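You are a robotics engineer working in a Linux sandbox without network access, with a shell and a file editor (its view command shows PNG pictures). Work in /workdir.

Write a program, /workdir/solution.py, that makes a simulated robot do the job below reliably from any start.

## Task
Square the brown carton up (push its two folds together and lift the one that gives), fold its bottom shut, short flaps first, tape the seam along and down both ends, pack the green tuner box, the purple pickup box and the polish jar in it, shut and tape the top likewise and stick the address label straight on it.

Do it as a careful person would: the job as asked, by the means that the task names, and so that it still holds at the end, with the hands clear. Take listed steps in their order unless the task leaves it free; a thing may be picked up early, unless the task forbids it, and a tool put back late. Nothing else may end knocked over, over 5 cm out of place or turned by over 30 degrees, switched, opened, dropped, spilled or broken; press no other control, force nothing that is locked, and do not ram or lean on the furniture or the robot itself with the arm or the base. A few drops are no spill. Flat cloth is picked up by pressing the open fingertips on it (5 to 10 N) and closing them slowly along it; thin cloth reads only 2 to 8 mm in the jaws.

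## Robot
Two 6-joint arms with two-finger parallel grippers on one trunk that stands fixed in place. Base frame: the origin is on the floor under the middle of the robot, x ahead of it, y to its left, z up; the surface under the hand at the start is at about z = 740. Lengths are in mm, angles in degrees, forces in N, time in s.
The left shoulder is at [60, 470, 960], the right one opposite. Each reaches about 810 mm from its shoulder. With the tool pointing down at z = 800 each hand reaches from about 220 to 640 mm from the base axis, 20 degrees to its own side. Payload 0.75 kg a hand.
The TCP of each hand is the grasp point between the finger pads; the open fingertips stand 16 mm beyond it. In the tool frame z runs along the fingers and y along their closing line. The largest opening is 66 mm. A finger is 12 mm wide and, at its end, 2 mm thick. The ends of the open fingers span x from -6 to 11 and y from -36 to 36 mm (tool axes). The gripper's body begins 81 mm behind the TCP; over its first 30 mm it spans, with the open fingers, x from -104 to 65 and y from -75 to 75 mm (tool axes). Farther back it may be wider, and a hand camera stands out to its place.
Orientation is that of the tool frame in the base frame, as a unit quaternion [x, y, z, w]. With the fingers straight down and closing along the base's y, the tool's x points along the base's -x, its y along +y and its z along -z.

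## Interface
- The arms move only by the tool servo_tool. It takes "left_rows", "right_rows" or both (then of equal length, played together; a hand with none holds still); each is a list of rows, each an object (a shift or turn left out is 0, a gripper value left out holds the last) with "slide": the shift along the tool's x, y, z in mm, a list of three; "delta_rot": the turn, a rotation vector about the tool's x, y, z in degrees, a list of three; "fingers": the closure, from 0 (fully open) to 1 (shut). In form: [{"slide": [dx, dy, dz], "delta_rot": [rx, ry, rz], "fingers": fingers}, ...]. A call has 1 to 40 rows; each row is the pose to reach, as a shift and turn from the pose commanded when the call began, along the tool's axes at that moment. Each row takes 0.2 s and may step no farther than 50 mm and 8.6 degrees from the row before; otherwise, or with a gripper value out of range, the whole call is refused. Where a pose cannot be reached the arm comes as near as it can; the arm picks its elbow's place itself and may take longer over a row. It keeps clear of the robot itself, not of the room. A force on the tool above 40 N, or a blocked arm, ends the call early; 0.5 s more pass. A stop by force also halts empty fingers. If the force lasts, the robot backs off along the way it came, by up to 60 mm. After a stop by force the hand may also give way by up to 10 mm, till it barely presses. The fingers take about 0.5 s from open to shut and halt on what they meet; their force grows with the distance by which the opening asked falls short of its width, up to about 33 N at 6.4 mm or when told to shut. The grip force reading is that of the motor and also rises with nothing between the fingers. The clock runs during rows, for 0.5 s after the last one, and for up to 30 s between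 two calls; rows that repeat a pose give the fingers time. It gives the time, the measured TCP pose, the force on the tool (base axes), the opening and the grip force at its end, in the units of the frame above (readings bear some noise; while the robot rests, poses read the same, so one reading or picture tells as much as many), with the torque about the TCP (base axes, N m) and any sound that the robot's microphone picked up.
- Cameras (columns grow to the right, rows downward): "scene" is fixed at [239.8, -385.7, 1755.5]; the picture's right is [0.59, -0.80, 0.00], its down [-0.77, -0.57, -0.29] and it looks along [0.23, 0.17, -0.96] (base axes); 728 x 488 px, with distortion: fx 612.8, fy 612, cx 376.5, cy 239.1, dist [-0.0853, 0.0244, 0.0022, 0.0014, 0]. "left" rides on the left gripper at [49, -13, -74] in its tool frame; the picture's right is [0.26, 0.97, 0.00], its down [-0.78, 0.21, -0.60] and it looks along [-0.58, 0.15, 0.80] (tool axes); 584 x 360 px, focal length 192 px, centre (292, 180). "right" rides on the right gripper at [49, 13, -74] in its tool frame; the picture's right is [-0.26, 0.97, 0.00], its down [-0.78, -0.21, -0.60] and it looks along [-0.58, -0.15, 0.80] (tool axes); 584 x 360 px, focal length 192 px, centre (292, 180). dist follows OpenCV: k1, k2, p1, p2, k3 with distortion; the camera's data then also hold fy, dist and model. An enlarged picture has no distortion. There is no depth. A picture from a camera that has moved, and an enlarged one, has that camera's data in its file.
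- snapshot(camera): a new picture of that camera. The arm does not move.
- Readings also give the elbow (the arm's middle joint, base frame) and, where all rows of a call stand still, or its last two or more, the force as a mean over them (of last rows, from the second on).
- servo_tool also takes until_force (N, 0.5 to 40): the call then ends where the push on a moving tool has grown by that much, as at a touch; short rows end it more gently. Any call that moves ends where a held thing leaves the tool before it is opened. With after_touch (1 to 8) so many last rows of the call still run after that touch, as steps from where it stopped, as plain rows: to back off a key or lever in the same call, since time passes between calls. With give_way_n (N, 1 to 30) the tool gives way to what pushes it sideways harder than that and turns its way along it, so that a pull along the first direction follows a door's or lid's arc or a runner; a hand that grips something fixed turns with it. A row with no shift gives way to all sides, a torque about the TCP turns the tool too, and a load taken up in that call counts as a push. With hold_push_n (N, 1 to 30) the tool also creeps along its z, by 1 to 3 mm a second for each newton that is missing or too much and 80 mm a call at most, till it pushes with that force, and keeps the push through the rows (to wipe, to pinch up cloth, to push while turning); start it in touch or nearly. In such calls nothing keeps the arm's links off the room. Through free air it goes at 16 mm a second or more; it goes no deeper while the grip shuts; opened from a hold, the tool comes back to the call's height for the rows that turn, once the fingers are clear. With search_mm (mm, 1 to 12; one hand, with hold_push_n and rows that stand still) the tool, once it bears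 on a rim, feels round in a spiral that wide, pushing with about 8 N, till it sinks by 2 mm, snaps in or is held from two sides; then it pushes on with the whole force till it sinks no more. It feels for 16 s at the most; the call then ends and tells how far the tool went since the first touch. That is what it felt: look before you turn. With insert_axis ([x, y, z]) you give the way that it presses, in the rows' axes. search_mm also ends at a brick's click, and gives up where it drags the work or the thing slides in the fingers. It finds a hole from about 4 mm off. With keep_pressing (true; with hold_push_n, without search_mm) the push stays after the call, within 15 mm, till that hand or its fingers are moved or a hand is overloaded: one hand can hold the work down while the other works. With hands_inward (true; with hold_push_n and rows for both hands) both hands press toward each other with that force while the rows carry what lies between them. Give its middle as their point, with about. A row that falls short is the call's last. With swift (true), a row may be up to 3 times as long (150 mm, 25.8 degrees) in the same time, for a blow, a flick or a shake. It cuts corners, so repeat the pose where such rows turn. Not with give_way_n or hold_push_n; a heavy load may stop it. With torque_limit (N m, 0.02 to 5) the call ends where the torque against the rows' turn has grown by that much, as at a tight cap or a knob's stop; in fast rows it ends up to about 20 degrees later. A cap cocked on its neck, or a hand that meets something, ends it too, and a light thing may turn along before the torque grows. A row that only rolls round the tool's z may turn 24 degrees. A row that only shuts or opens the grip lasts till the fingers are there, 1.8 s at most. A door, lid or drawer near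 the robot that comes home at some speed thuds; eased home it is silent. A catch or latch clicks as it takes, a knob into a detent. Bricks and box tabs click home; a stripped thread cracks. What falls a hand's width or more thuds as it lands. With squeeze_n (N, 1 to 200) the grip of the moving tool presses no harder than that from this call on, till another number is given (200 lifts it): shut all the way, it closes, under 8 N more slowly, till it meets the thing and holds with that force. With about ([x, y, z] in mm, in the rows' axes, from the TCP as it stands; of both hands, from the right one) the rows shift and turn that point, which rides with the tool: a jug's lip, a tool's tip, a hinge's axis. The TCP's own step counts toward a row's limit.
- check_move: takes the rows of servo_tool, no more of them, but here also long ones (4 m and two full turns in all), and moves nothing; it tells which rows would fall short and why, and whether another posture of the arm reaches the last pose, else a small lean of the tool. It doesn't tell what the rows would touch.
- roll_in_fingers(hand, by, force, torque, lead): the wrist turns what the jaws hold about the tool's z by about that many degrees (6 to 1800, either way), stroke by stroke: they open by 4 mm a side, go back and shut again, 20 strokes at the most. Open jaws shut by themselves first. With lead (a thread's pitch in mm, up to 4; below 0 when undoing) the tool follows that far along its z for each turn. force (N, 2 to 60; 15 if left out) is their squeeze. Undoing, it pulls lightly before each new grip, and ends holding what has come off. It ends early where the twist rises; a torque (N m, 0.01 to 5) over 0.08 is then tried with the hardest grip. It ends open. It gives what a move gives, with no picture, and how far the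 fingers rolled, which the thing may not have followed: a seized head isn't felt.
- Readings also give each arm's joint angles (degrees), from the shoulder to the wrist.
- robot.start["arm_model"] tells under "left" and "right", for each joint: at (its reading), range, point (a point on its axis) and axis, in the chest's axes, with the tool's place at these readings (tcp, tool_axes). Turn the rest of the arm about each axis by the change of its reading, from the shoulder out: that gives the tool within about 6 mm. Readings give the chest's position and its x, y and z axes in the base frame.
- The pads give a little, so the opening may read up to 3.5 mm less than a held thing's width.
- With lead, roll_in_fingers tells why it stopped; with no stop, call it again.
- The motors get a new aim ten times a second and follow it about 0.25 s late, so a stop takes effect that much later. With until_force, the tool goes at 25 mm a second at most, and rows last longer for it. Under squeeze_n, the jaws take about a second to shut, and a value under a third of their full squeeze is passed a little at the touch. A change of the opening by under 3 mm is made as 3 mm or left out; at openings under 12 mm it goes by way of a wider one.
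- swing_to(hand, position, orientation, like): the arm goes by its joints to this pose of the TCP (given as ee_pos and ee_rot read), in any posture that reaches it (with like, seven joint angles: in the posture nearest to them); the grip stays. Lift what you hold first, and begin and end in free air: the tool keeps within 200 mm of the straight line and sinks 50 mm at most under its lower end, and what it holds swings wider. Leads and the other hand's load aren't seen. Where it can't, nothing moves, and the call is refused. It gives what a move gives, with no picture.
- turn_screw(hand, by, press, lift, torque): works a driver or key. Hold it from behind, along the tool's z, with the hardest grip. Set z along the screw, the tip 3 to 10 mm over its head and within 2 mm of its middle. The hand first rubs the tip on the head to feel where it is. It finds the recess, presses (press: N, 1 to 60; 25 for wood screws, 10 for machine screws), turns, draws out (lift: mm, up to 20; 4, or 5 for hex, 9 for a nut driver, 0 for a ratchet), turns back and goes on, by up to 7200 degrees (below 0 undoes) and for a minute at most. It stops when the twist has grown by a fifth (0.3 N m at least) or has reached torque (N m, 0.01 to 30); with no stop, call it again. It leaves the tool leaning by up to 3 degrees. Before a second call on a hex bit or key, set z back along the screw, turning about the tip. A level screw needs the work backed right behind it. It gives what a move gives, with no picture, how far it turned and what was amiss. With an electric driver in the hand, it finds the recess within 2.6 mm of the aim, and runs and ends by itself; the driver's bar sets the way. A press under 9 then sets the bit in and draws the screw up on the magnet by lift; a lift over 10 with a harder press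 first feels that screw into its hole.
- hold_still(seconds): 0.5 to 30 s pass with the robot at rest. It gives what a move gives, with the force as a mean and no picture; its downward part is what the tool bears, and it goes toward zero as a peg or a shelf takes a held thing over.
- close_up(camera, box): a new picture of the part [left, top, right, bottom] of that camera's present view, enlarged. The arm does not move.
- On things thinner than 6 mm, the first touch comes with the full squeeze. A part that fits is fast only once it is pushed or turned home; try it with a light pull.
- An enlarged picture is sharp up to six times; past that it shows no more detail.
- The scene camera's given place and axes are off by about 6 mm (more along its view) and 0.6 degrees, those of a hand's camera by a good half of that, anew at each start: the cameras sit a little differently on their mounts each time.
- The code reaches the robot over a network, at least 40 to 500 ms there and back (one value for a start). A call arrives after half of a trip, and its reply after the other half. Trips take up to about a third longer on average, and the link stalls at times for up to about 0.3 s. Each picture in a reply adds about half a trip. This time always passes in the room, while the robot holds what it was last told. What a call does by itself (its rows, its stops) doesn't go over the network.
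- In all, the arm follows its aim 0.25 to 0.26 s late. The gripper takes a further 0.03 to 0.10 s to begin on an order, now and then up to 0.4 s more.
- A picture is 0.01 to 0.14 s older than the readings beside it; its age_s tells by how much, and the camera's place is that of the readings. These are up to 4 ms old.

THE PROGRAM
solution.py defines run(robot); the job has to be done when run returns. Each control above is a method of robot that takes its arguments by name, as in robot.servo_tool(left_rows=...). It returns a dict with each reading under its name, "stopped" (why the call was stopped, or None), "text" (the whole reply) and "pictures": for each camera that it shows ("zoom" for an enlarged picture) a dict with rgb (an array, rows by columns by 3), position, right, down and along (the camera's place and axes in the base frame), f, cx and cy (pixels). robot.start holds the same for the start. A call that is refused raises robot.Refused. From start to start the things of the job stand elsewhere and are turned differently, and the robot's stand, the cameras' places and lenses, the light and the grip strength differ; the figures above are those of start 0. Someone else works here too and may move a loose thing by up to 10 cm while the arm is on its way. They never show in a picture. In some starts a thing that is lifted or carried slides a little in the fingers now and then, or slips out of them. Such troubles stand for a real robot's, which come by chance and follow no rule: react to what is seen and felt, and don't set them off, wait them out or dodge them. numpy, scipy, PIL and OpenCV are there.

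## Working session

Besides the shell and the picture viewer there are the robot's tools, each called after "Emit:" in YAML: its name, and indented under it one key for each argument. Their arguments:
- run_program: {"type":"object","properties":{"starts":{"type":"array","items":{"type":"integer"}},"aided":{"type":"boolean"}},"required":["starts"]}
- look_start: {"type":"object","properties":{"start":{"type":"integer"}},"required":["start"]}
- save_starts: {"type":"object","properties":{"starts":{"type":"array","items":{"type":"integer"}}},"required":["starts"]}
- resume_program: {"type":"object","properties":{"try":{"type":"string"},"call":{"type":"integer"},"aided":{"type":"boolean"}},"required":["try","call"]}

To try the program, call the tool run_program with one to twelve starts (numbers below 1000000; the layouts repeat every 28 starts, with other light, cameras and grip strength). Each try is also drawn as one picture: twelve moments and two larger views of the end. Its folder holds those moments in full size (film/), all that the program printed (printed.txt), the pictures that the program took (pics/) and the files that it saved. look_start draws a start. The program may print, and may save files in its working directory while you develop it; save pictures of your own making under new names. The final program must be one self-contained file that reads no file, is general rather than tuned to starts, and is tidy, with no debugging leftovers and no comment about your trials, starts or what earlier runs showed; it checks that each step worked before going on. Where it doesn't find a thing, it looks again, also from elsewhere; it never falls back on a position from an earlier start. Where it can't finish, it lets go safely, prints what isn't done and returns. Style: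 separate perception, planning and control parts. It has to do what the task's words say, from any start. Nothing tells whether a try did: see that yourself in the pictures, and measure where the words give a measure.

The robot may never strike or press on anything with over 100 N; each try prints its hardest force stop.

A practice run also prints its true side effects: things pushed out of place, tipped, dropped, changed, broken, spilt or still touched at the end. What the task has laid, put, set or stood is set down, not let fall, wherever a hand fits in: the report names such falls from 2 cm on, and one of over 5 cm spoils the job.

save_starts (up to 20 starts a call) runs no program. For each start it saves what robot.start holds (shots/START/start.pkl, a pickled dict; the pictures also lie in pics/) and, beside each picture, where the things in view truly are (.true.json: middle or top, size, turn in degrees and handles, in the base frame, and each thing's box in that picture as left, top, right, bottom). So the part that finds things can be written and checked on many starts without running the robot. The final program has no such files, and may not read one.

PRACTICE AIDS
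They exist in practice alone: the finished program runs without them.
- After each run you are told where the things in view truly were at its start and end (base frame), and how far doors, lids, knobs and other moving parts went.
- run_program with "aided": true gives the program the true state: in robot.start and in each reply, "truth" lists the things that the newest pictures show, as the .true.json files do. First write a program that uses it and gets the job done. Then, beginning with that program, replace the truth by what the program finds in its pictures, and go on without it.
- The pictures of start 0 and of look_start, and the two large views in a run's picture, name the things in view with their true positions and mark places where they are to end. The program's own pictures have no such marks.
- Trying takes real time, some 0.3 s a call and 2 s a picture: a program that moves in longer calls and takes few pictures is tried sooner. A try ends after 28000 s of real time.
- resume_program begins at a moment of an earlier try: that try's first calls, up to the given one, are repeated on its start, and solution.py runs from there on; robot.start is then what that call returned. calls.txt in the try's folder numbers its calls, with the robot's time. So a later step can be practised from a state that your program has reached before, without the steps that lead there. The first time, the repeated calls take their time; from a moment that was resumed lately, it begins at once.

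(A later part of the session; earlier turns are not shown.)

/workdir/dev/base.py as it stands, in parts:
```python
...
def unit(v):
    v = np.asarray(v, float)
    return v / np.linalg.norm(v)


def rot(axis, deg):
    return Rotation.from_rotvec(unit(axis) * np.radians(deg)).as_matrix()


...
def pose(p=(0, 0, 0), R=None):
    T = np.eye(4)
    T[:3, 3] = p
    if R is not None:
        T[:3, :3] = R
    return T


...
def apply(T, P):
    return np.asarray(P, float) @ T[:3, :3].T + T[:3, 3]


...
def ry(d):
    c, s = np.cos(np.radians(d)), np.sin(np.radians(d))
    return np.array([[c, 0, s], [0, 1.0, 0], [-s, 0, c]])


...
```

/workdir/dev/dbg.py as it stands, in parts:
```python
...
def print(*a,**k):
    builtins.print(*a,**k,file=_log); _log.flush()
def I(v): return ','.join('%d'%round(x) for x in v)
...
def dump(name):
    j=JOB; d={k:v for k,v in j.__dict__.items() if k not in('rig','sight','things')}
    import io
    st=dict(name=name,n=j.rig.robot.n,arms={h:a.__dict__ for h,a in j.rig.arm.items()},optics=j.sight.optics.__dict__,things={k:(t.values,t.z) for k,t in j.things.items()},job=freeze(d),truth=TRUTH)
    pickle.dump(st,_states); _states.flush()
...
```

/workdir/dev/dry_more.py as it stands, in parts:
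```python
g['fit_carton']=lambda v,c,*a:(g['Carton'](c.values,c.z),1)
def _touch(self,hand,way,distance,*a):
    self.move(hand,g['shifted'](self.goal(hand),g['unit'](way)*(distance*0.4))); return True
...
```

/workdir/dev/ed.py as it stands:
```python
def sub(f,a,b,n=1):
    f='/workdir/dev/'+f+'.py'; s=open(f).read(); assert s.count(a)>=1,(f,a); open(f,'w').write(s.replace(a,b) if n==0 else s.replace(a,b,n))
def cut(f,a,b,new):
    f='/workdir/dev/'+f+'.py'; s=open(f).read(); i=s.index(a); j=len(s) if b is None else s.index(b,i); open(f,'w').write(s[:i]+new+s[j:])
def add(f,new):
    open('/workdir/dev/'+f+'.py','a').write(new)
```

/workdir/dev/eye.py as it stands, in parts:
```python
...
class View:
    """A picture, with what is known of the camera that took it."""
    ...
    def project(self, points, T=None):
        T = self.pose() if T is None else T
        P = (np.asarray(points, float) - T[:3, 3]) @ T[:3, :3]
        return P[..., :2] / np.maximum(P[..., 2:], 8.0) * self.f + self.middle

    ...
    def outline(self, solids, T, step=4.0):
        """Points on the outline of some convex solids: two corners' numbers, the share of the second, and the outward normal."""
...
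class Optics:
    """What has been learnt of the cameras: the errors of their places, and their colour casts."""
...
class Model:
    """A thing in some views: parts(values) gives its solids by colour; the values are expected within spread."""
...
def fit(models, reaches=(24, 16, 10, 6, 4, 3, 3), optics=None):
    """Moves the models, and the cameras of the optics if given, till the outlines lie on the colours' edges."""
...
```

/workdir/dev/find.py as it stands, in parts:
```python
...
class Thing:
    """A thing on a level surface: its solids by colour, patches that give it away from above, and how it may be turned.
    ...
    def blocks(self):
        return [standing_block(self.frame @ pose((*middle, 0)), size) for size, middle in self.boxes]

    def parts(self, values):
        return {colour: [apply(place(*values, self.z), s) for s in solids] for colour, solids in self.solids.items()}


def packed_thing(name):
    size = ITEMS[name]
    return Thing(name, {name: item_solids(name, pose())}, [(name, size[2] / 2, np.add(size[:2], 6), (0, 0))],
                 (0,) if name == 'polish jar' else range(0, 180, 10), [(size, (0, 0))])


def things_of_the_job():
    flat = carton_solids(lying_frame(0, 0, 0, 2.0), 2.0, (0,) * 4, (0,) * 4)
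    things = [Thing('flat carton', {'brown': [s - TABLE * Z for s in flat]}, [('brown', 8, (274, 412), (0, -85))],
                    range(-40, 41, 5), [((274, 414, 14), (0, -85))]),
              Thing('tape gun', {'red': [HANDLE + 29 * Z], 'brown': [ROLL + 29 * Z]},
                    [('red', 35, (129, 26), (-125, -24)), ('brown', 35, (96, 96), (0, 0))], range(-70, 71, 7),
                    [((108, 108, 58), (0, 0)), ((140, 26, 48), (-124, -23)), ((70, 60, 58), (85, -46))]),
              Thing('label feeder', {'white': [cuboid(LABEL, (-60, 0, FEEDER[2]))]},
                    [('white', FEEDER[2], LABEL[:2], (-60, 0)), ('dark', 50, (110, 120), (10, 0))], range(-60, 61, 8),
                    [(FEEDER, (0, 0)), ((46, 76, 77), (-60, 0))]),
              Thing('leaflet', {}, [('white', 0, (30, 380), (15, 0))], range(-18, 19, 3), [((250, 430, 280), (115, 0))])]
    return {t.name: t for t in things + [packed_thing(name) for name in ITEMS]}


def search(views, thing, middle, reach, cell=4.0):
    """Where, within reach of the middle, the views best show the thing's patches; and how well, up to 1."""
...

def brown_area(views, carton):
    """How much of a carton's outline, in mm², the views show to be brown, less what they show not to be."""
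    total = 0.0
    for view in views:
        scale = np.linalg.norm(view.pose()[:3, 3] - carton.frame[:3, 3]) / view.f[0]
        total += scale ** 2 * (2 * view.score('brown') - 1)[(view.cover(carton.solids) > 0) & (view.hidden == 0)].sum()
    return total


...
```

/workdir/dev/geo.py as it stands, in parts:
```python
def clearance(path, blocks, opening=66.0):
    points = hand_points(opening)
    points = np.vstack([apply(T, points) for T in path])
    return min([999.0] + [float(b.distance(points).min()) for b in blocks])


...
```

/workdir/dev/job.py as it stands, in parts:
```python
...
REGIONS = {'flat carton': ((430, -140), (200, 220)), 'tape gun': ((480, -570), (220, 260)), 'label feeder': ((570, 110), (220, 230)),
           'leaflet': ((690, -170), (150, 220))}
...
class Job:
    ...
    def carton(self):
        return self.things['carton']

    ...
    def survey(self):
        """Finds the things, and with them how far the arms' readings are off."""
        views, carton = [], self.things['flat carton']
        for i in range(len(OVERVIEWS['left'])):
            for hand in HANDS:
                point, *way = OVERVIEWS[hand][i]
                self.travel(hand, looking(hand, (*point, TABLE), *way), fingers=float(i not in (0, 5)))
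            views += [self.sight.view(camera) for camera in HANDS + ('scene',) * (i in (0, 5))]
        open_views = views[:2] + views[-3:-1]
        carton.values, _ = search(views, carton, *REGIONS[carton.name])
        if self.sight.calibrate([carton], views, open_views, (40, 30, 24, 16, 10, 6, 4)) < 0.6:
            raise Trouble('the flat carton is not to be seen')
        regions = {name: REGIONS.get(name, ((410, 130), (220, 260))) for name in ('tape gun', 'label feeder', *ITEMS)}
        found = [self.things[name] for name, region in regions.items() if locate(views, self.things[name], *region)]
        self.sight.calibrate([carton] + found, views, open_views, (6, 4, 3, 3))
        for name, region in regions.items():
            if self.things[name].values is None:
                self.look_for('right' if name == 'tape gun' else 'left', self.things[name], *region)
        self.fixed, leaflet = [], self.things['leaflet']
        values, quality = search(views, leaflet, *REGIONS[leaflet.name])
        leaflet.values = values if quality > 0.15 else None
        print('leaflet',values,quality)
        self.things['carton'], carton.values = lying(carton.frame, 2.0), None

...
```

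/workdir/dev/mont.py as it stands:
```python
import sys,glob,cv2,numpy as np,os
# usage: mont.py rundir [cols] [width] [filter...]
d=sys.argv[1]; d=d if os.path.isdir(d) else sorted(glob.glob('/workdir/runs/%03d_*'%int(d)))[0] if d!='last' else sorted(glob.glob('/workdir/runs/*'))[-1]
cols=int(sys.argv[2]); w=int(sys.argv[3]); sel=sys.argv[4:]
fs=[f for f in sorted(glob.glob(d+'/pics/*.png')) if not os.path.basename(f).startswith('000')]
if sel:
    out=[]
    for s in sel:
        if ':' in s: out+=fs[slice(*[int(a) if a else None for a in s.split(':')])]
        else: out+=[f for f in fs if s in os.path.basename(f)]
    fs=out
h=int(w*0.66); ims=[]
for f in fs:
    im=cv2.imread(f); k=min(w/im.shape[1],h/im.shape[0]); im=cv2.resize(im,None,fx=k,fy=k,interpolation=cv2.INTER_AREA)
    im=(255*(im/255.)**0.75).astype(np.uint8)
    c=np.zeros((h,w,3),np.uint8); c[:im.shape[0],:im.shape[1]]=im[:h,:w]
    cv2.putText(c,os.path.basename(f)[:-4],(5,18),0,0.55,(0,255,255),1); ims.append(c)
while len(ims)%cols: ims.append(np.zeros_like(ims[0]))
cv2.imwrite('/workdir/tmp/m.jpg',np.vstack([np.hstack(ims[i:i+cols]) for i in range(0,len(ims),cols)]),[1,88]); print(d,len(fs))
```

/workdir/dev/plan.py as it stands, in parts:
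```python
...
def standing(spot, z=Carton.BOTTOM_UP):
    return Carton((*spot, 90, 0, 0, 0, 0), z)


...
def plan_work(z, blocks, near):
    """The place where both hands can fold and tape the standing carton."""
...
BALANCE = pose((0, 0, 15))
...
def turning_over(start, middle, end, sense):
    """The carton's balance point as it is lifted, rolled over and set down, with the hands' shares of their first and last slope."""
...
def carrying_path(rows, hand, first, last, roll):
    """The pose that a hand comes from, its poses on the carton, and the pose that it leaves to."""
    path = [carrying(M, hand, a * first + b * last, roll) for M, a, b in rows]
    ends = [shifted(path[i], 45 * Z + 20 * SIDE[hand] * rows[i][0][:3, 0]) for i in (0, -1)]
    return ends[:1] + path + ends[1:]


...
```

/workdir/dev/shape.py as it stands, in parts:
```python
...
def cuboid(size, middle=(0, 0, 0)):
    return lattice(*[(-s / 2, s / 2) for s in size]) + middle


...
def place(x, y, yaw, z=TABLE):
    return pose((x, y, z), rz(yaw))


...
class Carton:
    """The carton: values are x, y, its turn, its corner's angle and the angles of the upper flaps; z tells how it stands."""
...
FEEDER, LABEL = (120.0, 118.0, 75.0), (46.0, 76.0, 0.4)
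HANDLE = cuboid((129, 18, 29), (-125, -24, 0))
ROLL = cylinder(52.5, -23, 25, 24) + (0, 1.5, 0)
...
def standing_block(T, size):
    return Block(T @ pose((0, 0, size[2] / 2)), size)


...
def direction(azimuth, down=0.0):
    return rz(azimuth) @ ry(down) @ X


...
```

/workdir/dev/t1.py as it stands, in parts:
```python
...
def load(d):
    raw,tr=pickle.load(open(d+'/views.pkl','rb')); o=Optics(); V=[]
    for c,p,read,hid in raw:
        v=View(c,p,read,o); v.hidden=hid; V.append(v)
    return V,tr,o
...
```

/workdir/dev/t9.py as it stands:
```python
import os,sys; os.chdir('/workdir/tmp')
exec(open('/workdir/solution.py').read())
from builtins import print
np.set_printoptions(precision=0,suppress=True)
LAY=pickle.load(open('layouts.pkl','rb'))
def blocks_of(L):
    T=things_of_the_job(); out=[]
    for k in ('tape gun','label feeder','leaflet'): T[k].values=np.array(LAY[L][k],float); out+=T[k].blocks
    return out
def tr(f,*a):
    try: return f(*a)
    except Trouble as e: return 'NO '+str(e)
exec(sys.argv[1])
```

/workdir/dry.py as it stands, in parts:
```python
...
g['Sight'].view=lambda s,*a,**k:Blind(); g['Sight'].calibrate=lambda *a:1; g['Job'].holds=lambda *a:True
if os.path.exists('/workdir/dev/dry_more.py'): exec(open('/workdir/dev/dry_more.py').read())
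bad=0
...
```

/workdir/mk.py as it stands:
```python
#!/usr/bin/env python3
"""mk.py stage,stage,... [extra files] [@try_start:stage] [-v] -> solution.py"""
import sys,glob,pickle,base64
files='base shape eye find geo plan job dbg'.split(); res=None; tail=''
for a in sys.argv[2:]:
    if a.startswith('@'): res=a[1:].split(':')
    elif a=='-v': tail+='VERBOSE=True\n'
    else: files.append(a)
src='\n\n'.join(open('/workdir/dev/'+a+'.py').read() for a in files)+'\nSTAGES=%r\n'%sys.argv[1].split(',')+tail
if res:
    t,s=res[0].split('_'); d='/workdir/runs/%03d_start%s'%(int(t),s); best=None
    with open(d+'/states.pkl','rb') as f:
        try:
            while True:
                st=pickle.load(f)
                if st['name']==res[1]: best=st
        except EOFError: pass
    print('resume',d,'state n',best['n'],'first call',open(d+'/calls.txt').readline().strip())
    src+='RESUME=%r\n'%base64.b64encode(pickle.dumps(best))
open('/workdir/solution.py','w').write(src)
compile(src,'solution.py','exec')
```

```bash
cd /workdir; cat > tmp/a.py <<'E'
for L in range(28): print(L,*[I(LAY[L][k]) for k in ('tape gun','label feeder','leaflet')],sep='  ')
L=19
B=blocks_of(L); carton=standing((420,-160,44))
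start = carton.frame @ pose(R=rot(X, 180)) @ BALANCE
rows = turning_over(start, place(420,-190, 90, 948), standing((420,-190,25), Carton.TOP_UP).frame @ BALANCE, 1)
path=carrying_path(rows,'right',50,35,0)
for i in (0,1,5,10,15,20,25,40,60,81): print(i,I(path[i][:3,3]),[round(clearance([path[i]],[b])) for b in B])
E
python3 dev/t9.py "$(cat tmp/a.py)"
```

```text
0  473,-614,7  623,56,-27  686,-322,15
1  541,-605,-5  625,30,19  714,-322,0
2  500,-595,10  576,75,0  706,-262,0
3  545,-638,15  583,48,5  742,-158,0
4  500,-545,10  576,125,0  710,-186,0
5  568,-497,13  661,224,-21  778,-38,0
6  464,-619,0  602,68,5  714,-170,0
7  454,-560,3  670,118,-24  778,-190,0
8  545,-572,8  668,103,-2  750,-182,0
9  494,-558,4  576,75,0  686,-222,0
10  575,-500,-6  567,199,-6  718,-190,18
11  500,-445,10  576,225,0  694,-98,0
12  438,-637,6  510,95,33  718,-110,-12
13  571,-470,13  592,186,-26  726,-138,6
14  551,-495,13  611,190,3  706,-154,6
15  442,-679,6  586,45,15  634,-322,-6
16  412,-495,10  616,122,9  706,-254,0
17  534,-616,9  637,63,-1  770,-166,0
18  443,-633,11  451,5,-11  630,-74,0
19  461,-573,22  467,68,17  618,-150,-9
20  584,-681,17  593,6,7  662,-282,9
21  627,-574,22  641,128,15  758,-94,0
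22  442,-597,-5  710,36,-15  770,-210,3
23  517,-577,14  569,108,4  674,-102,9
24  436,-533,12  604,182,-6  738,-138,6
25  500,-545,10  595,135,0  710,-130,0
26  501,-685,2  637,11,3  746,-326,0
27  605,-508,20  531,192,-13  710,-162,0
0 533,-277,918 [201, 303, 196, 275, 295, -44]
1 519,-262,873 [181, 287, 184, 245, 266, -40]
5 519,-262,909 [197, 305, 202, 255, 275, -40]
10 498,-287,917 [142, 256, 156, 280, 299, -30]
15 473,-307,926 [98, 195, 129, 302, 321, 4]
20 447,-321,934 [73, 151, 118, 319, 336, 43]
25 420,-330,943 [68, 134, 131, 333, 344, 89]
40 425,-330,948 [115, 143, 133, 323, 335, 66]
60 429,-329,940 [123, 147, 138, 328, 342, 74]
81 478,-314,823 [85, 189, 131, 290, 311, -1]
```

```bash
cd /workdir; ls runs | tail -5; ls runs/055_start44/pics | head -30; python3 dev/mont.py runs/055_start44 3 520 0:9
```

```text
053_start32
053_start44
054_start44
055_start32
055_start44
000_left.json
000_left.png
000_right.json
000_right.png
000_scene.json
000_scene.png
006_left.json
006_left.png
007_right.json
007_right.png
008_scene.json
008_scene.png
012_left.json
012_left.png
013_right.json
013_right.png
017_left.json
017_left.png
018_right.json
018_right.png
023_left.json
023_left.png
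024_right.json
024_right.png
030_left.json
030_left.png
031_right.json
031_right.png
035_left.json
035_left.png
runs/055_start44 9
```

View /workdir/tmp/m.jpg

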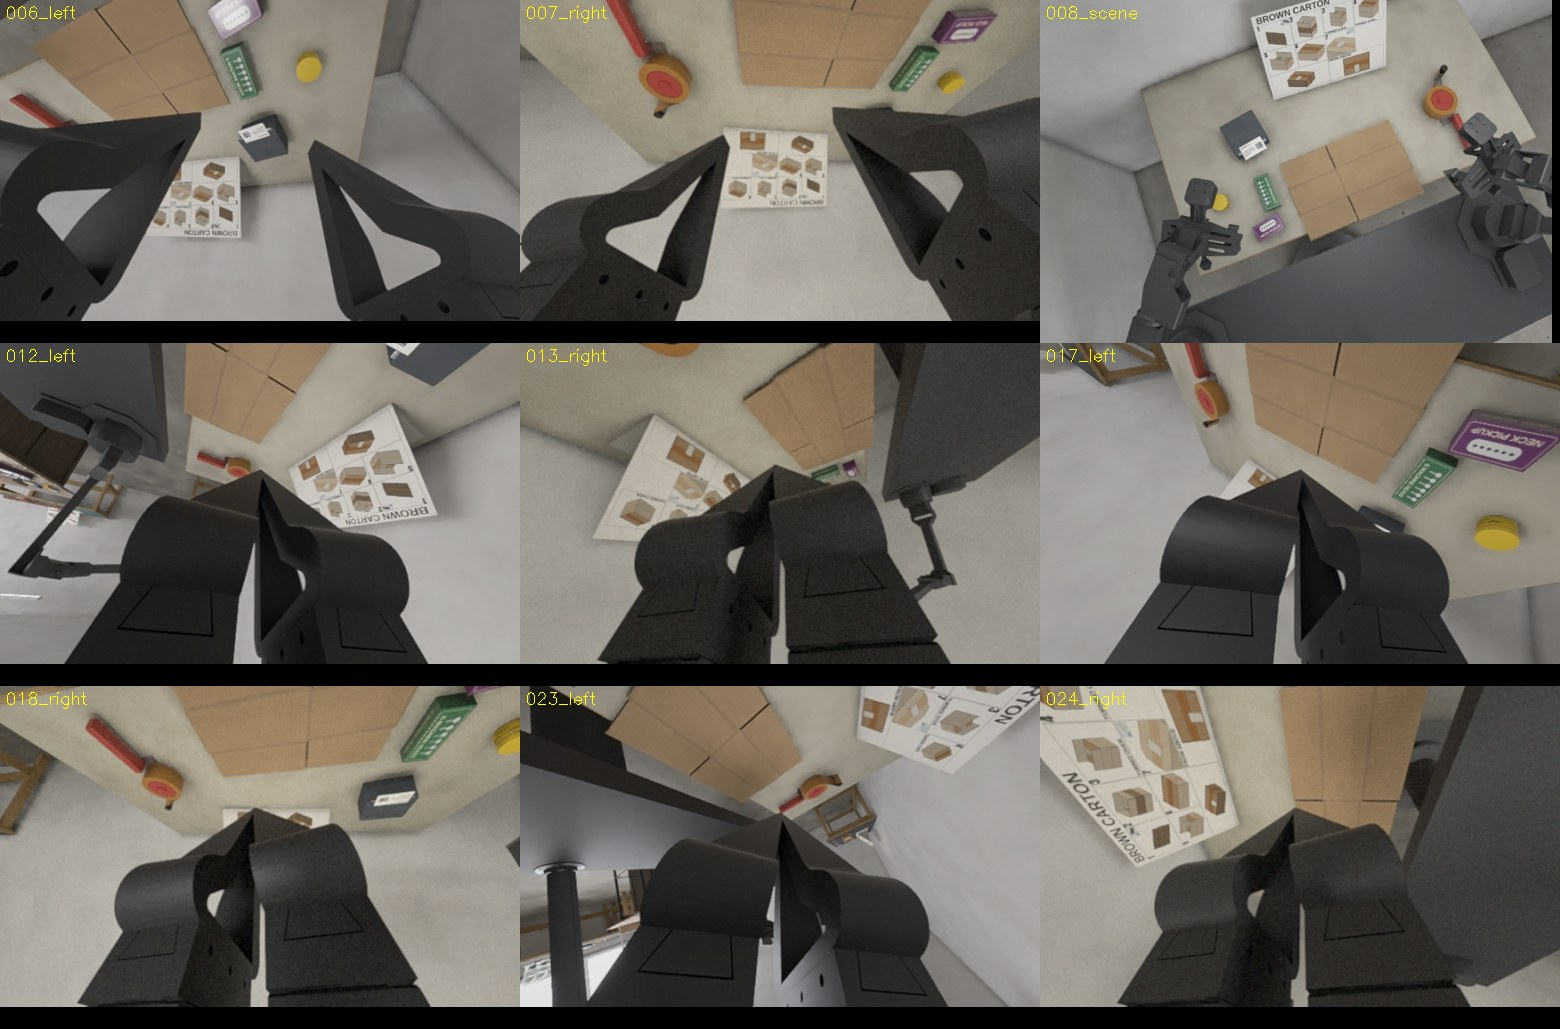

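```bash
cd /workdir; cat dev/eye.py | sed -n 1,217p; python3 - <<'E'
import cv2
im=cv2.imread('/workdir/runs/055_start44/pics/008_scene.png'); c=im[0:170,270:520]; cv2.imwrite('/workdir/tmp/m.jpg',cv2.resize(c,None,fx=4,fy=4,interpolation=cv2.INTER_CUBIC))
E
```

```text
ERRORS = {'left': vec(1.5, 1, 1, 3, 3, 3, 2.5, 2.5, 5, 0.3, 0.3, 0.3), 'scene': vec(5, 5, 12, 0.6, 0.6, 0.6)}
ERRORS['right'] = ERRORS['left']

# Weights on log(red/green), log(blue/green) and log(green), each less the table's; then the values for 'not' and 'surely'.
COLOURS = {'brown': ((1, -1, 0), 0.07, 0.33), 'red': ((1, 0.3, 0), 0.3, 0.7), 'dark': ((0, 0.5, -1), 0.2, 0.7),
           'white': ((-0.5, 0.5, 1), 0.05, 0.45), 'green tuner box': ((-1, -0.3, 0), 0.1, 0.3),
           'purple pickup box': ((1.3, 1, 0), 0.14, 0.36), 'polish jar': ((-1.2, -1, 0), 0.2, 0.6)}


def hull(points):
    return cv2.convexHull(points.astype(np.float32), returnPoints=False).ravel()


def sample(image, px, outside=0.0):
    px = px.astype(np.float32).reshape(len(px), -1, 2)
    return cv2.remap(image, px[..., 0], px[..., 1], cv2.INTER_LINEAR, borderMode=cv2.BORDER_CONSTANT, borderValue=outside)


class View:
    """A picture, with what is known of the camera that took it."""

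    def __init__(self, camera, picture, read, optics):
        self.camera, self.read, self.optics = camera, read, optics
        rgb = np.ascontiguousarray(picture['rgb'][..., :3])
        self.f = vec(picture['f'], picture.get('fy', picture['f']))
        self.middle = vec(picture['cx'], picture['cy']) - 0.5
        if np.any(picture.get('dist', 0)):
            K = np.array([[self.f[0], 0, self.middle[0]], [0, self.f[1], self.middle[1]], [0, 0, 1]])
            rgb = cv2.undistort(rgb, K, np.array(picture['dist'], float))
        self.rgb = rgb
        axes = Rotation.from_matrix(np.column_stack([picture[k] for k in ('right', 'down', 'along')])).as_matrix()
        self.mount = pose(picture['position'], axes)
        if camera in HANDS:
            self.mount = inv(forward(camera, read)) @ self.mount
        light = np.log(cv2.GaussianBlur(rgb.astype(np.float32), (0, 0), 0.7) + 6)
        self.tones = np.dstack([light[..., 0] - light[..., 1], light[..., 2] - light[..., 1], light[..., 1]])
        self.hidden = np.zeros(rgb.shape[:2], np.uint8)
        self.scores = {}

    def pose(self, error=None):
        e = self.optics.error[self.camera] if error is None else error
        T = self.mount @ pose(e[-6:-3], from_rotvec(e[-3:]))
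        return T if self.read is None else forward(self.camera, self.read + e[:6]) @ T

    def from_tool(self):
        """The same picture, for things that are given in the tool frame."""
        view = copy.copy(self)
        view.read, view.hidden = None, np.zeros_like(self.hidden)
        return view

    def project(self, points, T=None):
        T = self.pose() if T is None else T
        P = (np.asarray(points, float) - T[:3, 3]) @ T[:3, :3]
        return P[..., :2] / np.maximum(P[..., 2:], 8.0) * self.f + self.middle

    def lift(self, px, z):
        """The points at the height z that these pixels show."""
        T = self.pose()
        rays = np.column_stack([(px - self.middle) / self.f, np.ones(len(px))]) @ T[:3, :3].T
        return T[:3, 3] + rays * ((z - T[2, 3]) / np.minimum(rays[:, 2], -1e-3))[:, None]

    def cover(self, solids, T=None):
        T = self.pose() if T is None else T
        mask = np.zeros(self.rgb.shape[:2], np.uint8)
        for solid in solids:
            if ((solid - T[:3, 3]) @ T[:3, 2]).max() > 8:
                px = np.clip(self.project(solid, T), -20000, 20000)
                cv2.fillConvexPoly(mask, np.round(px[hull(px)] * 8).astype(np.int32), 1, shift=3)
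        return mask

    def hide(self, solids, rim=5):
        self.hidden |= cv2.dilate(self.cover(solids), np.ones((2 * rim + 1,) * 2, np.uint8))

    def hide_robot(self, solids):
        """Hides the dark pixels where these solids may be."""
        self.hide(solids, 9)
        maybe, self.hidden = self.hidden, self.hidden.copy()
        dark = cv2.dilate((self.score('dark') > 0.5).astype(np.uint8), np.ones((5, 5), np.uint8))
        self.hidden = maybe & dark

    def table_tones(self):
        px = self.project(lattice(np.arange(400, 620, 8), np.arange(-750, 380, 8), (TABLE,)))
        tones = sample(self.tones, px)[:, 0][sample(self.hidden, px, 1)[:, 0] == 0]
        if len(tones) < 100:
            tones = self.tones[self.hidden == 0]
        tones = tones[tones[:, 2] > np.percentile(tones[:, 2], 80) - 0.45]
        warm = tones[:, 0] - tones[:, 1]
        return np.median(tones[np.abs(warm - np.percentile(warm, 30)) < 0.08], axis=0)

    def score(self, colour):
        """For each pixel, from 0 to 1, how surely it has this colour."""
        if colour not in self.scores:
            if 'table' not in self.scores:
                here = self.table_tones()
                self.scores['table'] = np.append(self.optics.cast.setdefault(self.camera, here[:2]), here[2])
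            weights, none, sure = COLOURS[colour]
            tones = self.tones - self.scores['table']
            s = np.clip((tones @ vec(*weights) - none) / (sure - none), 0, 1).astype(np.float32)
            if colour == 'purple pickup box':
                s *= np.clip((np.minimum(tones[..., 0] + 0.02, tones[..., 1] - 0.02)) / 0.08, 0, 1).astype(np.float32)
            if colour in ITEMS or colour == 'white':
                s = cv2.morphologyEx(s, cv2.MORPH_CLOSE, np.ones((3, 3), np.uint8))
                filled = np.zeros(s.shape, np.uint8)
                for contour in cv2.findContours((s > 0.6).astype(np.uint8), cv2.RETR_EXTERNAL, cv2.CHAIN_APPROX_SIMPLE)[0]:
                    cv2.fillConvexPoly(filled, cv2.convexHull(contour), 1)
                s = np.maximum(s, cv2.erode(filled, np.ones((3, 3), np.uint8)))
            self.scores[colour] = s
        return self.scores[colour]

    def outline(self, solids, T, step=4.0):
        """Points on the outline of some convex solids: two corners' numbers, the share of the second, and the outward normal."""
        corners, first, rows = np.vstack(solids), 0, []
        px, depth = self.project(corners, T), (corners - T[:3, 3]) @ T[:3, 2]
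        for solid in solids:
            ring = first + hull(px[first:first + len(solid)])
            centre = px[ring].mean(0)
            first += len(solid)
            for a, b in zip(ring, np.roll(ring, -1)):
                d = px[b] - px[a]
                length = np.hypot(*d)
                if min(depth[a], depth[b]) > 20 and length > 1.0:
                    n = vec(d[1], -d[0]) / length
                    count = int(np.clip(length / step + 0.5, 1, 60))
                    rows += [(a, b, (i + 0.5) / count, *(n if n @ (px[a] - centre) > 0 else -n)) for i in range(count)]
        rows = np.array(rows).reshape(-1, 5)
        ends, share, normals = rows[:, :2].astype(int), rows[:, 2:3], rows[:, 3:]
        if not len(rows):
            return ends, share, normals
        at = self.project(between(corners, ends, share), T)
        blocked = self.cover(solids, T) | self.hidden
        keep = (sample(blocked, at + 2 * normals, 1) + sample(blocked, at + 4 * normals, 1) + sample(self.hidden, at - 2 * normals, 1))[:, 0] == 0
        return ends[keep], share[keep], normals[keep]

    def edges(self, colour, at, normals, reach):
        """How far along each normal the colour ends, and whether it plainly does."""
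        ts = np.arange(-reach - 1, reach + 1.01, 0.5)
        px = at[:, None] + ts[None, :, None] * normals[:, None]
        w, score = max(1.5, reach / 5) * normals[:, None], self.score(colour)
        fall = sample(score, px - w) - sample(score, px + w) + 0.5 * (sample(score, px - 2 * w) - sample(score, px + 2 * w))
        fall *= (sample(self.hidden, px - 2 * w, 1) + sample(self.hidden, px + 2 * w, 1)) == 0
        best = np.argmax(fall * np.exp(-0.5 * (ts / reach) ** 2), axis=1)
        peak = fall[np.arange(len(at)), best]
        weights = np.maximum(fall - 0.6 * peak[:, None], 0) * (np.abs(ts - ts[best][:, None]) <= max(3, reach / 2.5)) + 1e-9
        shift = (weights * ts).sum(1) / weights.sum(1)
        if reach <= 4:
            for _ in range(2):
                tones = sample(self.tones, at[:, None] + (shift[:, None] + np.arange(-3, 3.1, 0.5))[..., None] * normals[:, None])
                level = np.exp(tones[..., 2]) if colour in ('dark', 'white') else tones @ vec(*COLOURS[colour][0])
                inside, outside = level[:, :2].mean(1, keepdims=True), level[:, -2:].mean(1, keepdims=True)
                share = np.clip((level[:, 2:-2] - outside) / (inside - outside + 1e-9), -0.2, 1.2)
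                shift = shift + np.clip(4.5 * (share.mean(1) - 0.5), -1, 1)
        return shift, peak > 0.45


def between(corners, ends, share):
    return corners[ends[:, 0]] * (1 - share) + corners[ends[:, 1]] * share


class Optics:
    """What has been learnt of the cameras: the errors of their places, and their colour casts."""

    def __init__(self):
        self.error = {c: np.zeros(len(spread)) for c, spread in ERRORS.items()}
        self.cast = {}


class Model:
    """A thing in some views: parts(values) gives its solids by colour; the values are expected within spread."""

    def __init__(self, parts, values, spread, views):
        self.parts, self.views = parts, views
        self.values, self.spread = np.array(values, float), np.array(spread, float)
        self.expected = self.values.copy()
        self.agreement, self.seen = 0.0, 0

    def measure(self, reach, calibrate):
        """For each view: how far the edges lie off the outline, and how that changes with the values and the camera's errors."""
        variants = [self.parts(v) for v in [self.values] + list(self.values + 0.05 * np.eye(len(self.values)))]
        good = total = 0
        for view in self.views:
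            T, error = view.pose(), view.optics.error[view.camera]
            moved = [view.pose(error + 0.05 * e) for e in np.eye(len(error))] if calibrate else []
            for colour, solids in variants[0].items():
                ends, share, normals = view.outline(solids, T)
                if len(ends):
                    points = between(np.vstack(solids), ends, share)
                    at = view.project(points, T)
                    shift, plain = view.edges(colour, at, normals, reach)
                    good, total = good + np.sum(plain & (np.abs(shift) < 2)), total + len(at)
                    others = [view.project(between(np.vstack(v[colour]), ends, share), T) for v in variants[1:]]
                    others += [view.project(points, M) for M in moved]
                    yield view.camera, shift[plain], ((np.array(others) - at) * normals).sum(2).T[plain] / 0.05
        self.agreement, self.seen = good / max(total, 1), int(good)


def fit(models, reaches=(24, 16, 10, 6, 4, 3, 3), optics=None):
    """Moves the models, and the cameras of the optics if given, till the outlines lie on the colours' edges."""
    cameras = list(ERRORS) if optics else []
    blocks = [m.values for m in models] + [optics.error[c] for c in cameras]
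    starts = np.cumsum([0] + [len(b) for b in blocks])
    spread = np.concatenate([m.spread for m in models] + [ERRORS[c] for c in cameras])
    expected = np.concatenate([m.expected for m in models] + [0 * ERRORS[c] for c in cameras])
    for reach in reaches:
        J, r = [np.zeros((0, len(spread)))], [np.zeros(0)]
        for i, model in enumerate(models):
            for camera, shift, change in model.measure(reach, bool(optics)):
                columns = [i] + ([len(models) + cameras.index(camera)] if optics else [])
                J.append(np.zeros((len(shift), len(spread))))
                J[-1][:, np.concatenate([np.arange(starts[k], starts[k + 1]) for k in columns])] = change
                r.append(shift)
        J, r, step = np.vstack(J), np.concatenate(r), np.zeros(len(spread))
        for scale in (reach, reach / 2, reach / 4, reach / 4):
            w = 1 / (1 + ((r - J @ step) / scale) ** 2) ** 2 / (0.8 * reach) ** 2
            step = np.linalg.solve(J.T @ (J * w[:, None]) + np.diag(spread ** -2.0),
                                   J.T @ (w * r) + (expected - np.concatenate(blocks)) / spread ** 2)
        for block, first in zip(blocks, starts):
            block += step[first:first + len(block)]
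```

View /workdir/tmp/m.jpg

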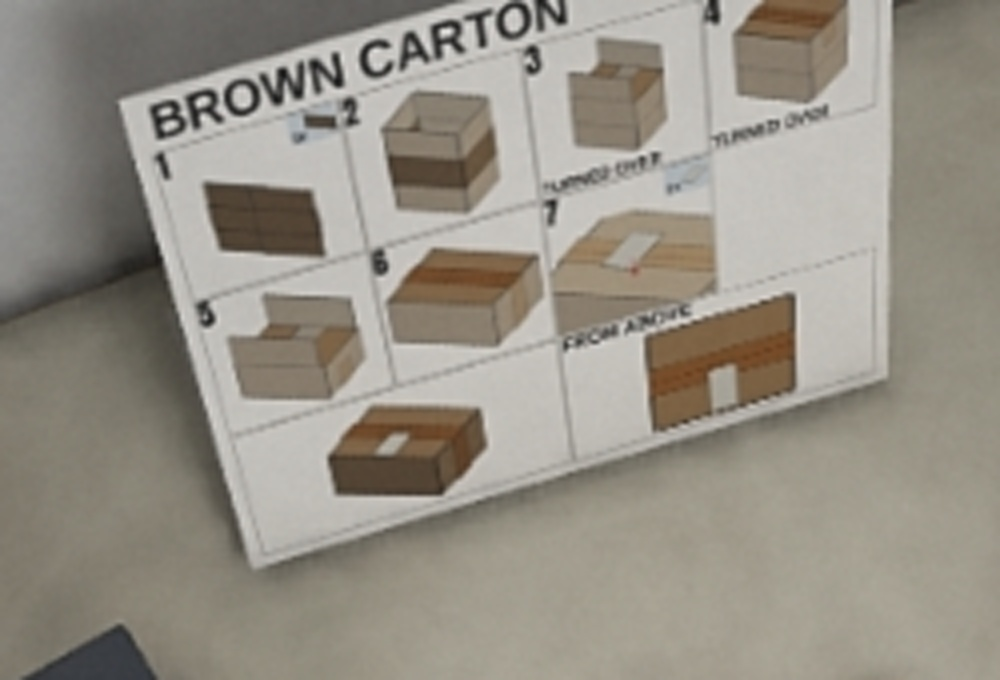

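```bash
cd /workdir; python3 - <<'E'
import cv2
im=cv2.imread('/workdir/runs/055_start44/pics/007_right.png'); c=im[120:260,200:380]; a=cv2.resize(c,None,fx=4,fy=4,interpolation=cv2.INTER_CUBIC)
im=cv2.imread('/workdir/runs/055_start44/pics/012_left.png'); c=im[60:220,310:510]; b=cv2.resize(c,None,fx=3.5,fy=3.5,interpolation=cv2.INTER_CUBIC)
import numpy as np
cv2.imwrite('/workdir/tmp/m2.jpg',np.hstack([a,b]))
E
cat dev/t8.py | head -30; ls tmp | head -50
```

```text
import os,sys; os.chdir('/workdir/tmp')
exec(open('/workdir/solution.py').read())
from builtins import print
LAY=pickle.load(open('layouts.pkl','rb'))
ims=[]
for L in range(28):
    D=pickle.load(open('/workdir/shots/%d/start.pkl'%L,'rb'))
    v=View('scene',D['pictures']['scene'],None,Optics())
    xs,ys=np.arange(860,160,-4.),np.arange(400,-800,-4.)
    G=np.dstack([*np.meshgrid(xs,ys,indexing='ij'),np.full((len(xs),len(ys)),TABLE)])
    px=v.project(G); im=sample(v.rgb,px)[...,::-1].copy(); w=sample(v.score('white'),px)
    im=np.clip(im*(140/np.percentile(im[im>0],70)),0,255).astype('u1'); im[w>0.5,0]=255
    for x in (200,400,500,600,700): im[int((860-x)/4),::6]=(0,0,255)
    cv2.putText(im,str(L),(2,14),0,0.5,(0,255,255),1); ims.append(im)
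cv2.imwrite('m.jpg',np.vstack([np.hstack(ims[i:i+5]) for i in range(0,25,5)]+[np.hstack(ims[25:]+[0*im]*2)]),[1,85])
import json
FOOT={}
for L in range(28):
    D=pickle.load(open('/workdir/shots/%d/start.pkl'%L,'rb'))
    v=View('scene',D['pictures']['scene'],None,Optics())
    val,q=search([v],things_of_the_job()['leaflet'],*REGIONS['leaflet']); print(L,val,'%.2f'%q,end='; '); LAY[L]['leaflet']=val
pickle.dump(LAY,open('layouts.pkl','wb'))
a.py
camfit.pkl
lay.txt
layouts.pkl
log.txt
m.jpg
m2.jpg
mont0.jpg
mont1.jpg
mont2.jpg
mont3.jpg
moves.pkl
notes.txt
states.pkl
truth.pkl
views.pkl
```

View /workdir/tmp/m2.jpg

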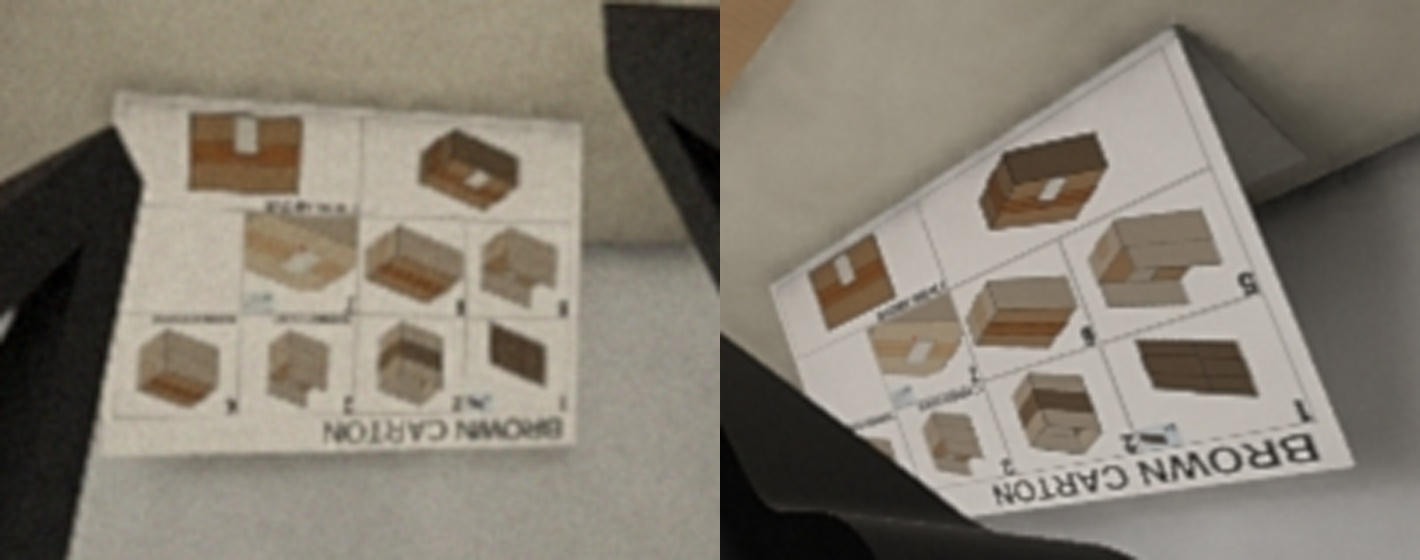

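```bash
cd /workdir; cat > tmp/a.py <<'E'
import json
np.set_printoptions(precision=1)
j=json.load(open('/workdir/runs/055_start44/pics/008_scene.json')); 
def ray(j,px):
    K=np.array([[j['f'],0,j['cx']-.5],[0,j.get('fy',j['f']),j['cy']-.5],[0,0,1]])
    u=cv2.undistortPoints(np.array([[px]],float),K,np.array(j.get('dist',[0]*5),float))[0,0]
    return np.array(j['position']), u[0]*np.array(j['right'])+u[1]*np.array(j['down'])+np.array(j['along'])
print({k:v for k,v in j.items()})
def onz(px):
    o,d=ray(j,px); return o+d*(740-o[2])/d[2]
a,b=onz((332.4,142.4)),onz((491.6,94.1)); print(a,b,np.linalg.norm(a-b))
o,d=ray(j,(299.4,24.6)); w=unit(b-a); t=((a-o)@w)/(d@w); c=o+t*d; print(c,c-a,np.linalg.norm(c-a))
E
python3 dev/t9.py "$(cat tmp/a.py)"
```

```text
{'position': [235.5, 58.9, 1822.2], 'right': [-0.3735, -0.9276, 0.0], 'down': [-0.9052, 0.3645, -0.2185], 'along': [0.2027, -0.0816, -0.9758], 'f': 471.3, 'cx': 376.5, 'cy': 239.1, 'fy': 470.7, 'dist': [-0.0853, 0.0244, 0.0022, 0.0014, 0], 'model': 'radial', 'age_s': 0.089}
[727.9 -22.7 740. ] [ 702.8 -448.5  740. ] 426.56782409450636
[ 876.3  -31.5 1005.9] [148.4  -8.8 265.9] 304.570485733705
```

```bash
cd /workdir; python3 - <<'E'
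exec(open('/workdir/dev/ed.py').read())
sub('find',"return [standing_block(self.frame @ pose((*middle, 0)), size) for size, middle in self.boxes]","return [standing_block(self.frame @ foot, size) for size, foot in self.boxes]")
sub('find',"[(size, (0, 0))])","[(size, pose())])")
sub('find',"[((274, 414, 14), (0, -85))])","[((274, 414, 14), pose(-85 * Y))])")
sub('find',"[((108, 108, 58), (0, 0)), ((140, 26, 48), (-124, -23)), ((70, 60, 58), (85, -46))])","[((108, 108, 58), pose()), ((140, 26, 48), pose((-124, -23, 0))), ((70, 60, 58), pose((85, -46, 0)))])")
sub('find',"[(FEEDER, (0, 0)), ((46, 76, 77), (-60, 0))])","[(FEEDER, pose()), ((46, 76, 77), pose(-60 * X))])")
sub('find',"Thing('leaflet', {}, [('white', 0, (30, 380), (15, 0))], range(-18, 19, 3), [((250, 430, 280), (115, 0))])]",
"""Thing('leaflet', {'white': [apply(EASEL, cuboid((1, 420, 297), (0, 0, 148)))]}, [('white', 0, (30, 400), (15, 0))], range(-21, 22, 3),
                    [((160, 430, 305), EASEL @ pose(75 * X))])]""")
sub('shape',"HANDLE = ","EASEL = pose(R=ry(30))\nHANDLE = ")
E
./mk.py survey; cat > tmp/a.py <<'E'
for L in range(28):
    D=pickle.load(open('/workdir/shots/%d/start.pkl'%L,'rb'))
    v=View('scene',D['pictures']['scene'],None,Optics()); t=things_of_the_job()['leaflet']
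    val,q=search([v],t,*REGIONS['leaflet']); m=Model(t.parts,val,(30,40,10),[v]); fit([m],(20,14,9,6,4,3))
    print(L,I(val),'%.2f'%q,I(m.values),'%.2f'%m.agreement,m.seen,end=' | ' if L%2==0 else '\n')
    if L in(19,20,15,18,12,5):
        im=v.rgb[...,::-1].copy(); cv2.polylines(im,[v.project(t.parts(m.values)['white'][0])[[0,1,5,4]].astype(np.int32)],True,(0,0,255)); cv2.imwrite('l%d.png'%L,im)
cv2.imwrite('m.jpg',np.vstack([np.hstack([cv2.resize(cv2.imread('l%d.png'%L),None,fx=.65,fy=.65,interpolation=cv2.INTER_AREA) for L in r]) for r in ((19,20,15),(18,12,5))]))
E
python3 dev/t9.py "$(cat tmp/a.py)"
```

```text
0 686,-314,15 0.44 677,-298,14 0.54 104 | 1 714,-314,0 0.41 714,-284,-5 0.81 83
2 706,-254,0 0.46 704,-243,-1 0.70 111 | 3 742,-154,0 0.43 736,-152,-1 0.68 124
4 710,-178,0 0.45 709,-179,2 0.72 107 | 5 778,-46,0 0.49 775,-66,1 0.91 152
6 714,-178,0 0.46 718,-194,3 0.97 146 | 7 778,-198,0 0.52 774,-211,-1 0.92 92
8 750,-190,0 0.48 748,-203,0 0.94 144 | 9 686,-230,0 0.51 685,-245,1 0.80 155
10 714,-178,18 0.33 714,-188,17 0.69 108 | 11 694,-106,0 0.47 693,-112,0 0.90 122
12 714,-122,-12 0.34 717,-120,-12 0.50 83 | 13 726,-150,6 0.40 721,-149,6 0.41 65
14 706,-158,6 0.31 701,-180,3 0.76 116 | 15 634,-330,-6 0.43 633,-338,-9 0.47 68
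16 706,-246,0 0.42 702,-223,-4 0.92 136 | 17 774,-158,0 0.42 768,-157,-2 0.80 155
18 630,-66,0 0.24 634,-55,-2 0.37 71 | 19 642,-98,-18 0.29 625,-112,-13 0.57 64
20 662,-278,9 0.35 668,-271,5 0.93 188 | 21 758,-94,0 0.42 755,-153,4 0.46 90
22 774,-222,3 0.40 776,-228,4 0.61 92 | 23 674,-106,9 0.43 681,-123,10 0.25 43
24 738,-134,6 0.30 737,-145,2 0.84 117 | 25 710,-138,0 0.42 713,-182,3 0.57 116
26 746,-334,0 0.26 745,-328,0 0.20 32 | 27 710,-170,0 0.48 707,-171,-3 0.53 86
```

View /workdir/tmp/m.jpg

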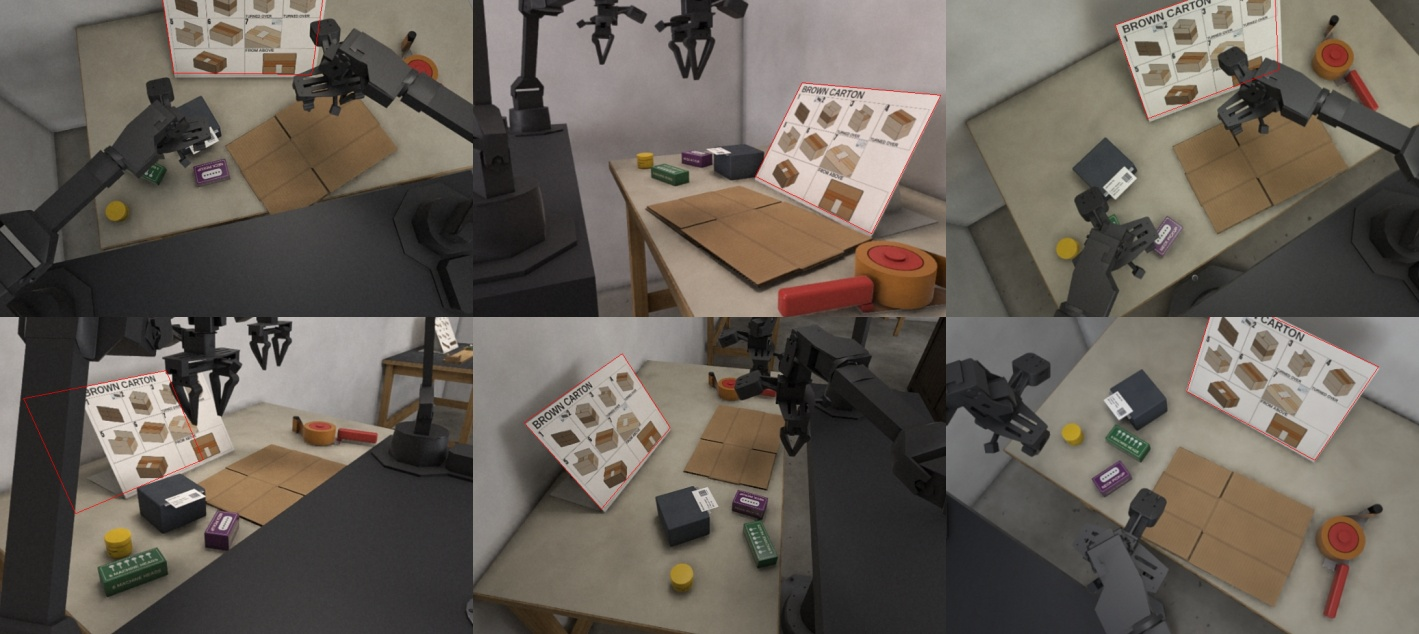

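```bash
cd /workdir; python3 - <<'E'
exec(open('/workdir/dev/ed.py').read())
sub('find',"def brown_area",'''def locate_leaflet(views, leaflet, middle, reach):
    """The leaflet's foot shows its distance and its turn; where it stands along that line is told by its outline."""
    foot, _ = search(views, leaflet, middle, reach)
    models = [Model(leaflet.parts, foot + along * direction(foot[2] + 90), (30, 40, 10), views) for along in (-160, -80, 0, 80, 160)]
    for model in models:
        fit([model], (20, 14, 9, 6, 4, 3))
    model = max(models, key=lambda m: m.seen)
    leaflet.values = model.values if model.seen > 40 else None


def brown_area''')
cut('job',"        self.fixed, leaflet = [], self.things['leaflet']","        self.things['carton'], carton.values = lying","""        locate_leaflet(views, self.things['leaflet'], *REGIONS['leaflet'])
        print('leaflet',self.things['leaflet'].values)
        self.fixed = []
""")
sub('dry_more',"def _touch","def _ll(views,t,*a): t.values=np.array(LAY[L]['leaflet'],float)\ng['locate_leaflet']=_ll\ndef _touch")
E
./mk.py survey; cat > tmp/a.py <<'E'
for L in range(28):
    D=pickle.load(open('/workdir/shots/%d/start.pkl'%L,'rb'))
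    v=View('scene',D['pictures']['scene'],None,Optics()); t=things_of_the_job()['leaflet']
    locate_leaflet([v],t,*REGIONS['leaflet']); print(L,t.values,end=' ')
    if t.values is not None: LAY[L]['leaflet']=t.values
pickle.dump(LAY,open('layouts.pkl','wb'))
print()
for L in (4,18,19,9,12,20,15):
    B=blocks_of(L); spot=plan_work(Carton.BOTTOM_UP,B,(390,-170)); t=time.time()
    r=tr(plan_turning,standing(spot),B); print(L,spot,r if isinstance(r,str) else (r[0],r[2]),'%.0f'%(time.time()-t))
E
python3 dev/t9.py "$(cat tmp/a.py)"
```

```text
0 [ 677. -298.   14.] 1 [ 714. -284.   -5.] 2 [ 704. -242.   -1.] 3 [ 736. -152.   -1.] 4 [ 703. -184.    2.] 5 [775. -66.   1.] 6 [ 718. -194.    3.] 7 [ 774. -211.   -1.] 8 [ 748. -203.   -0.] 9 [ 685. -245.    1.] 10 [ 714. -188.   17.] 11 [ 693. -112.    0.] 12 [ 717. -120.  -12.] 13 [ 721. -149.    6.] 14 [ 701. -180.    3.] 15 [ 634. -338.   -9.] 16 [ 702. -223.   -4.] 17 [ 768. -157.   -2.] 18 [ 627. -186.   -4.] 19 [ 625. -112.  -13.] 20 [ 668. -271.    5.] 21 [ 755. -174.    7.] 22 [ 777. -236.    4.] 23 [ 698. -217.    9.] 24 [ 737. -145.    2.] 25 [ 713. -182.    3.] 26 [ 742. -214.    6.] 27 [ 707. -171.   -3.] 
plan work (440, -160, 44) 0.4
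4 (440, -160, 44) ((420, -130, 20), {'left': (20, 35, 180), 'right': (50, 20, 0)}) 7
plan work (380, -180, 51) 3.1
18 (380, -180, 51) ((420, -190, 25), {'left': (50, 50, 180), 'right': (50, 20, 0)}) 6
plan work (420, -160, 44) 1.1
19 (420, -160, 44) ((420, -190, 25), {'left': (20, 35, 180), 'right': (50, 20, 0)}) 7
plan work (440, -160, 44) 0.4
9 (440, -160, 44) ((420, -130, 20), {'left': (20, 35, 180), 'right': (50, 20, 0)}) 7
plan work (440, -160, 44) 0.4
12 (440, -160, 44) ((420, -190, 25), {'left': (20, 35, 180), 'right': (50, 20, 0)}) 6
plan work (440, -160, 44) 0.4
20 (440, -160, 44) ((420, -130, 20), {'left': (20, 35, 180), 'right': (50, 20, 0)}) 7
plan work (440, -160, 44) 0.4
15 (440, -160, 44) ((420, -130, 20), {'left': (20, 35, 180), 'right': (50, 20, 0)}) 6
```

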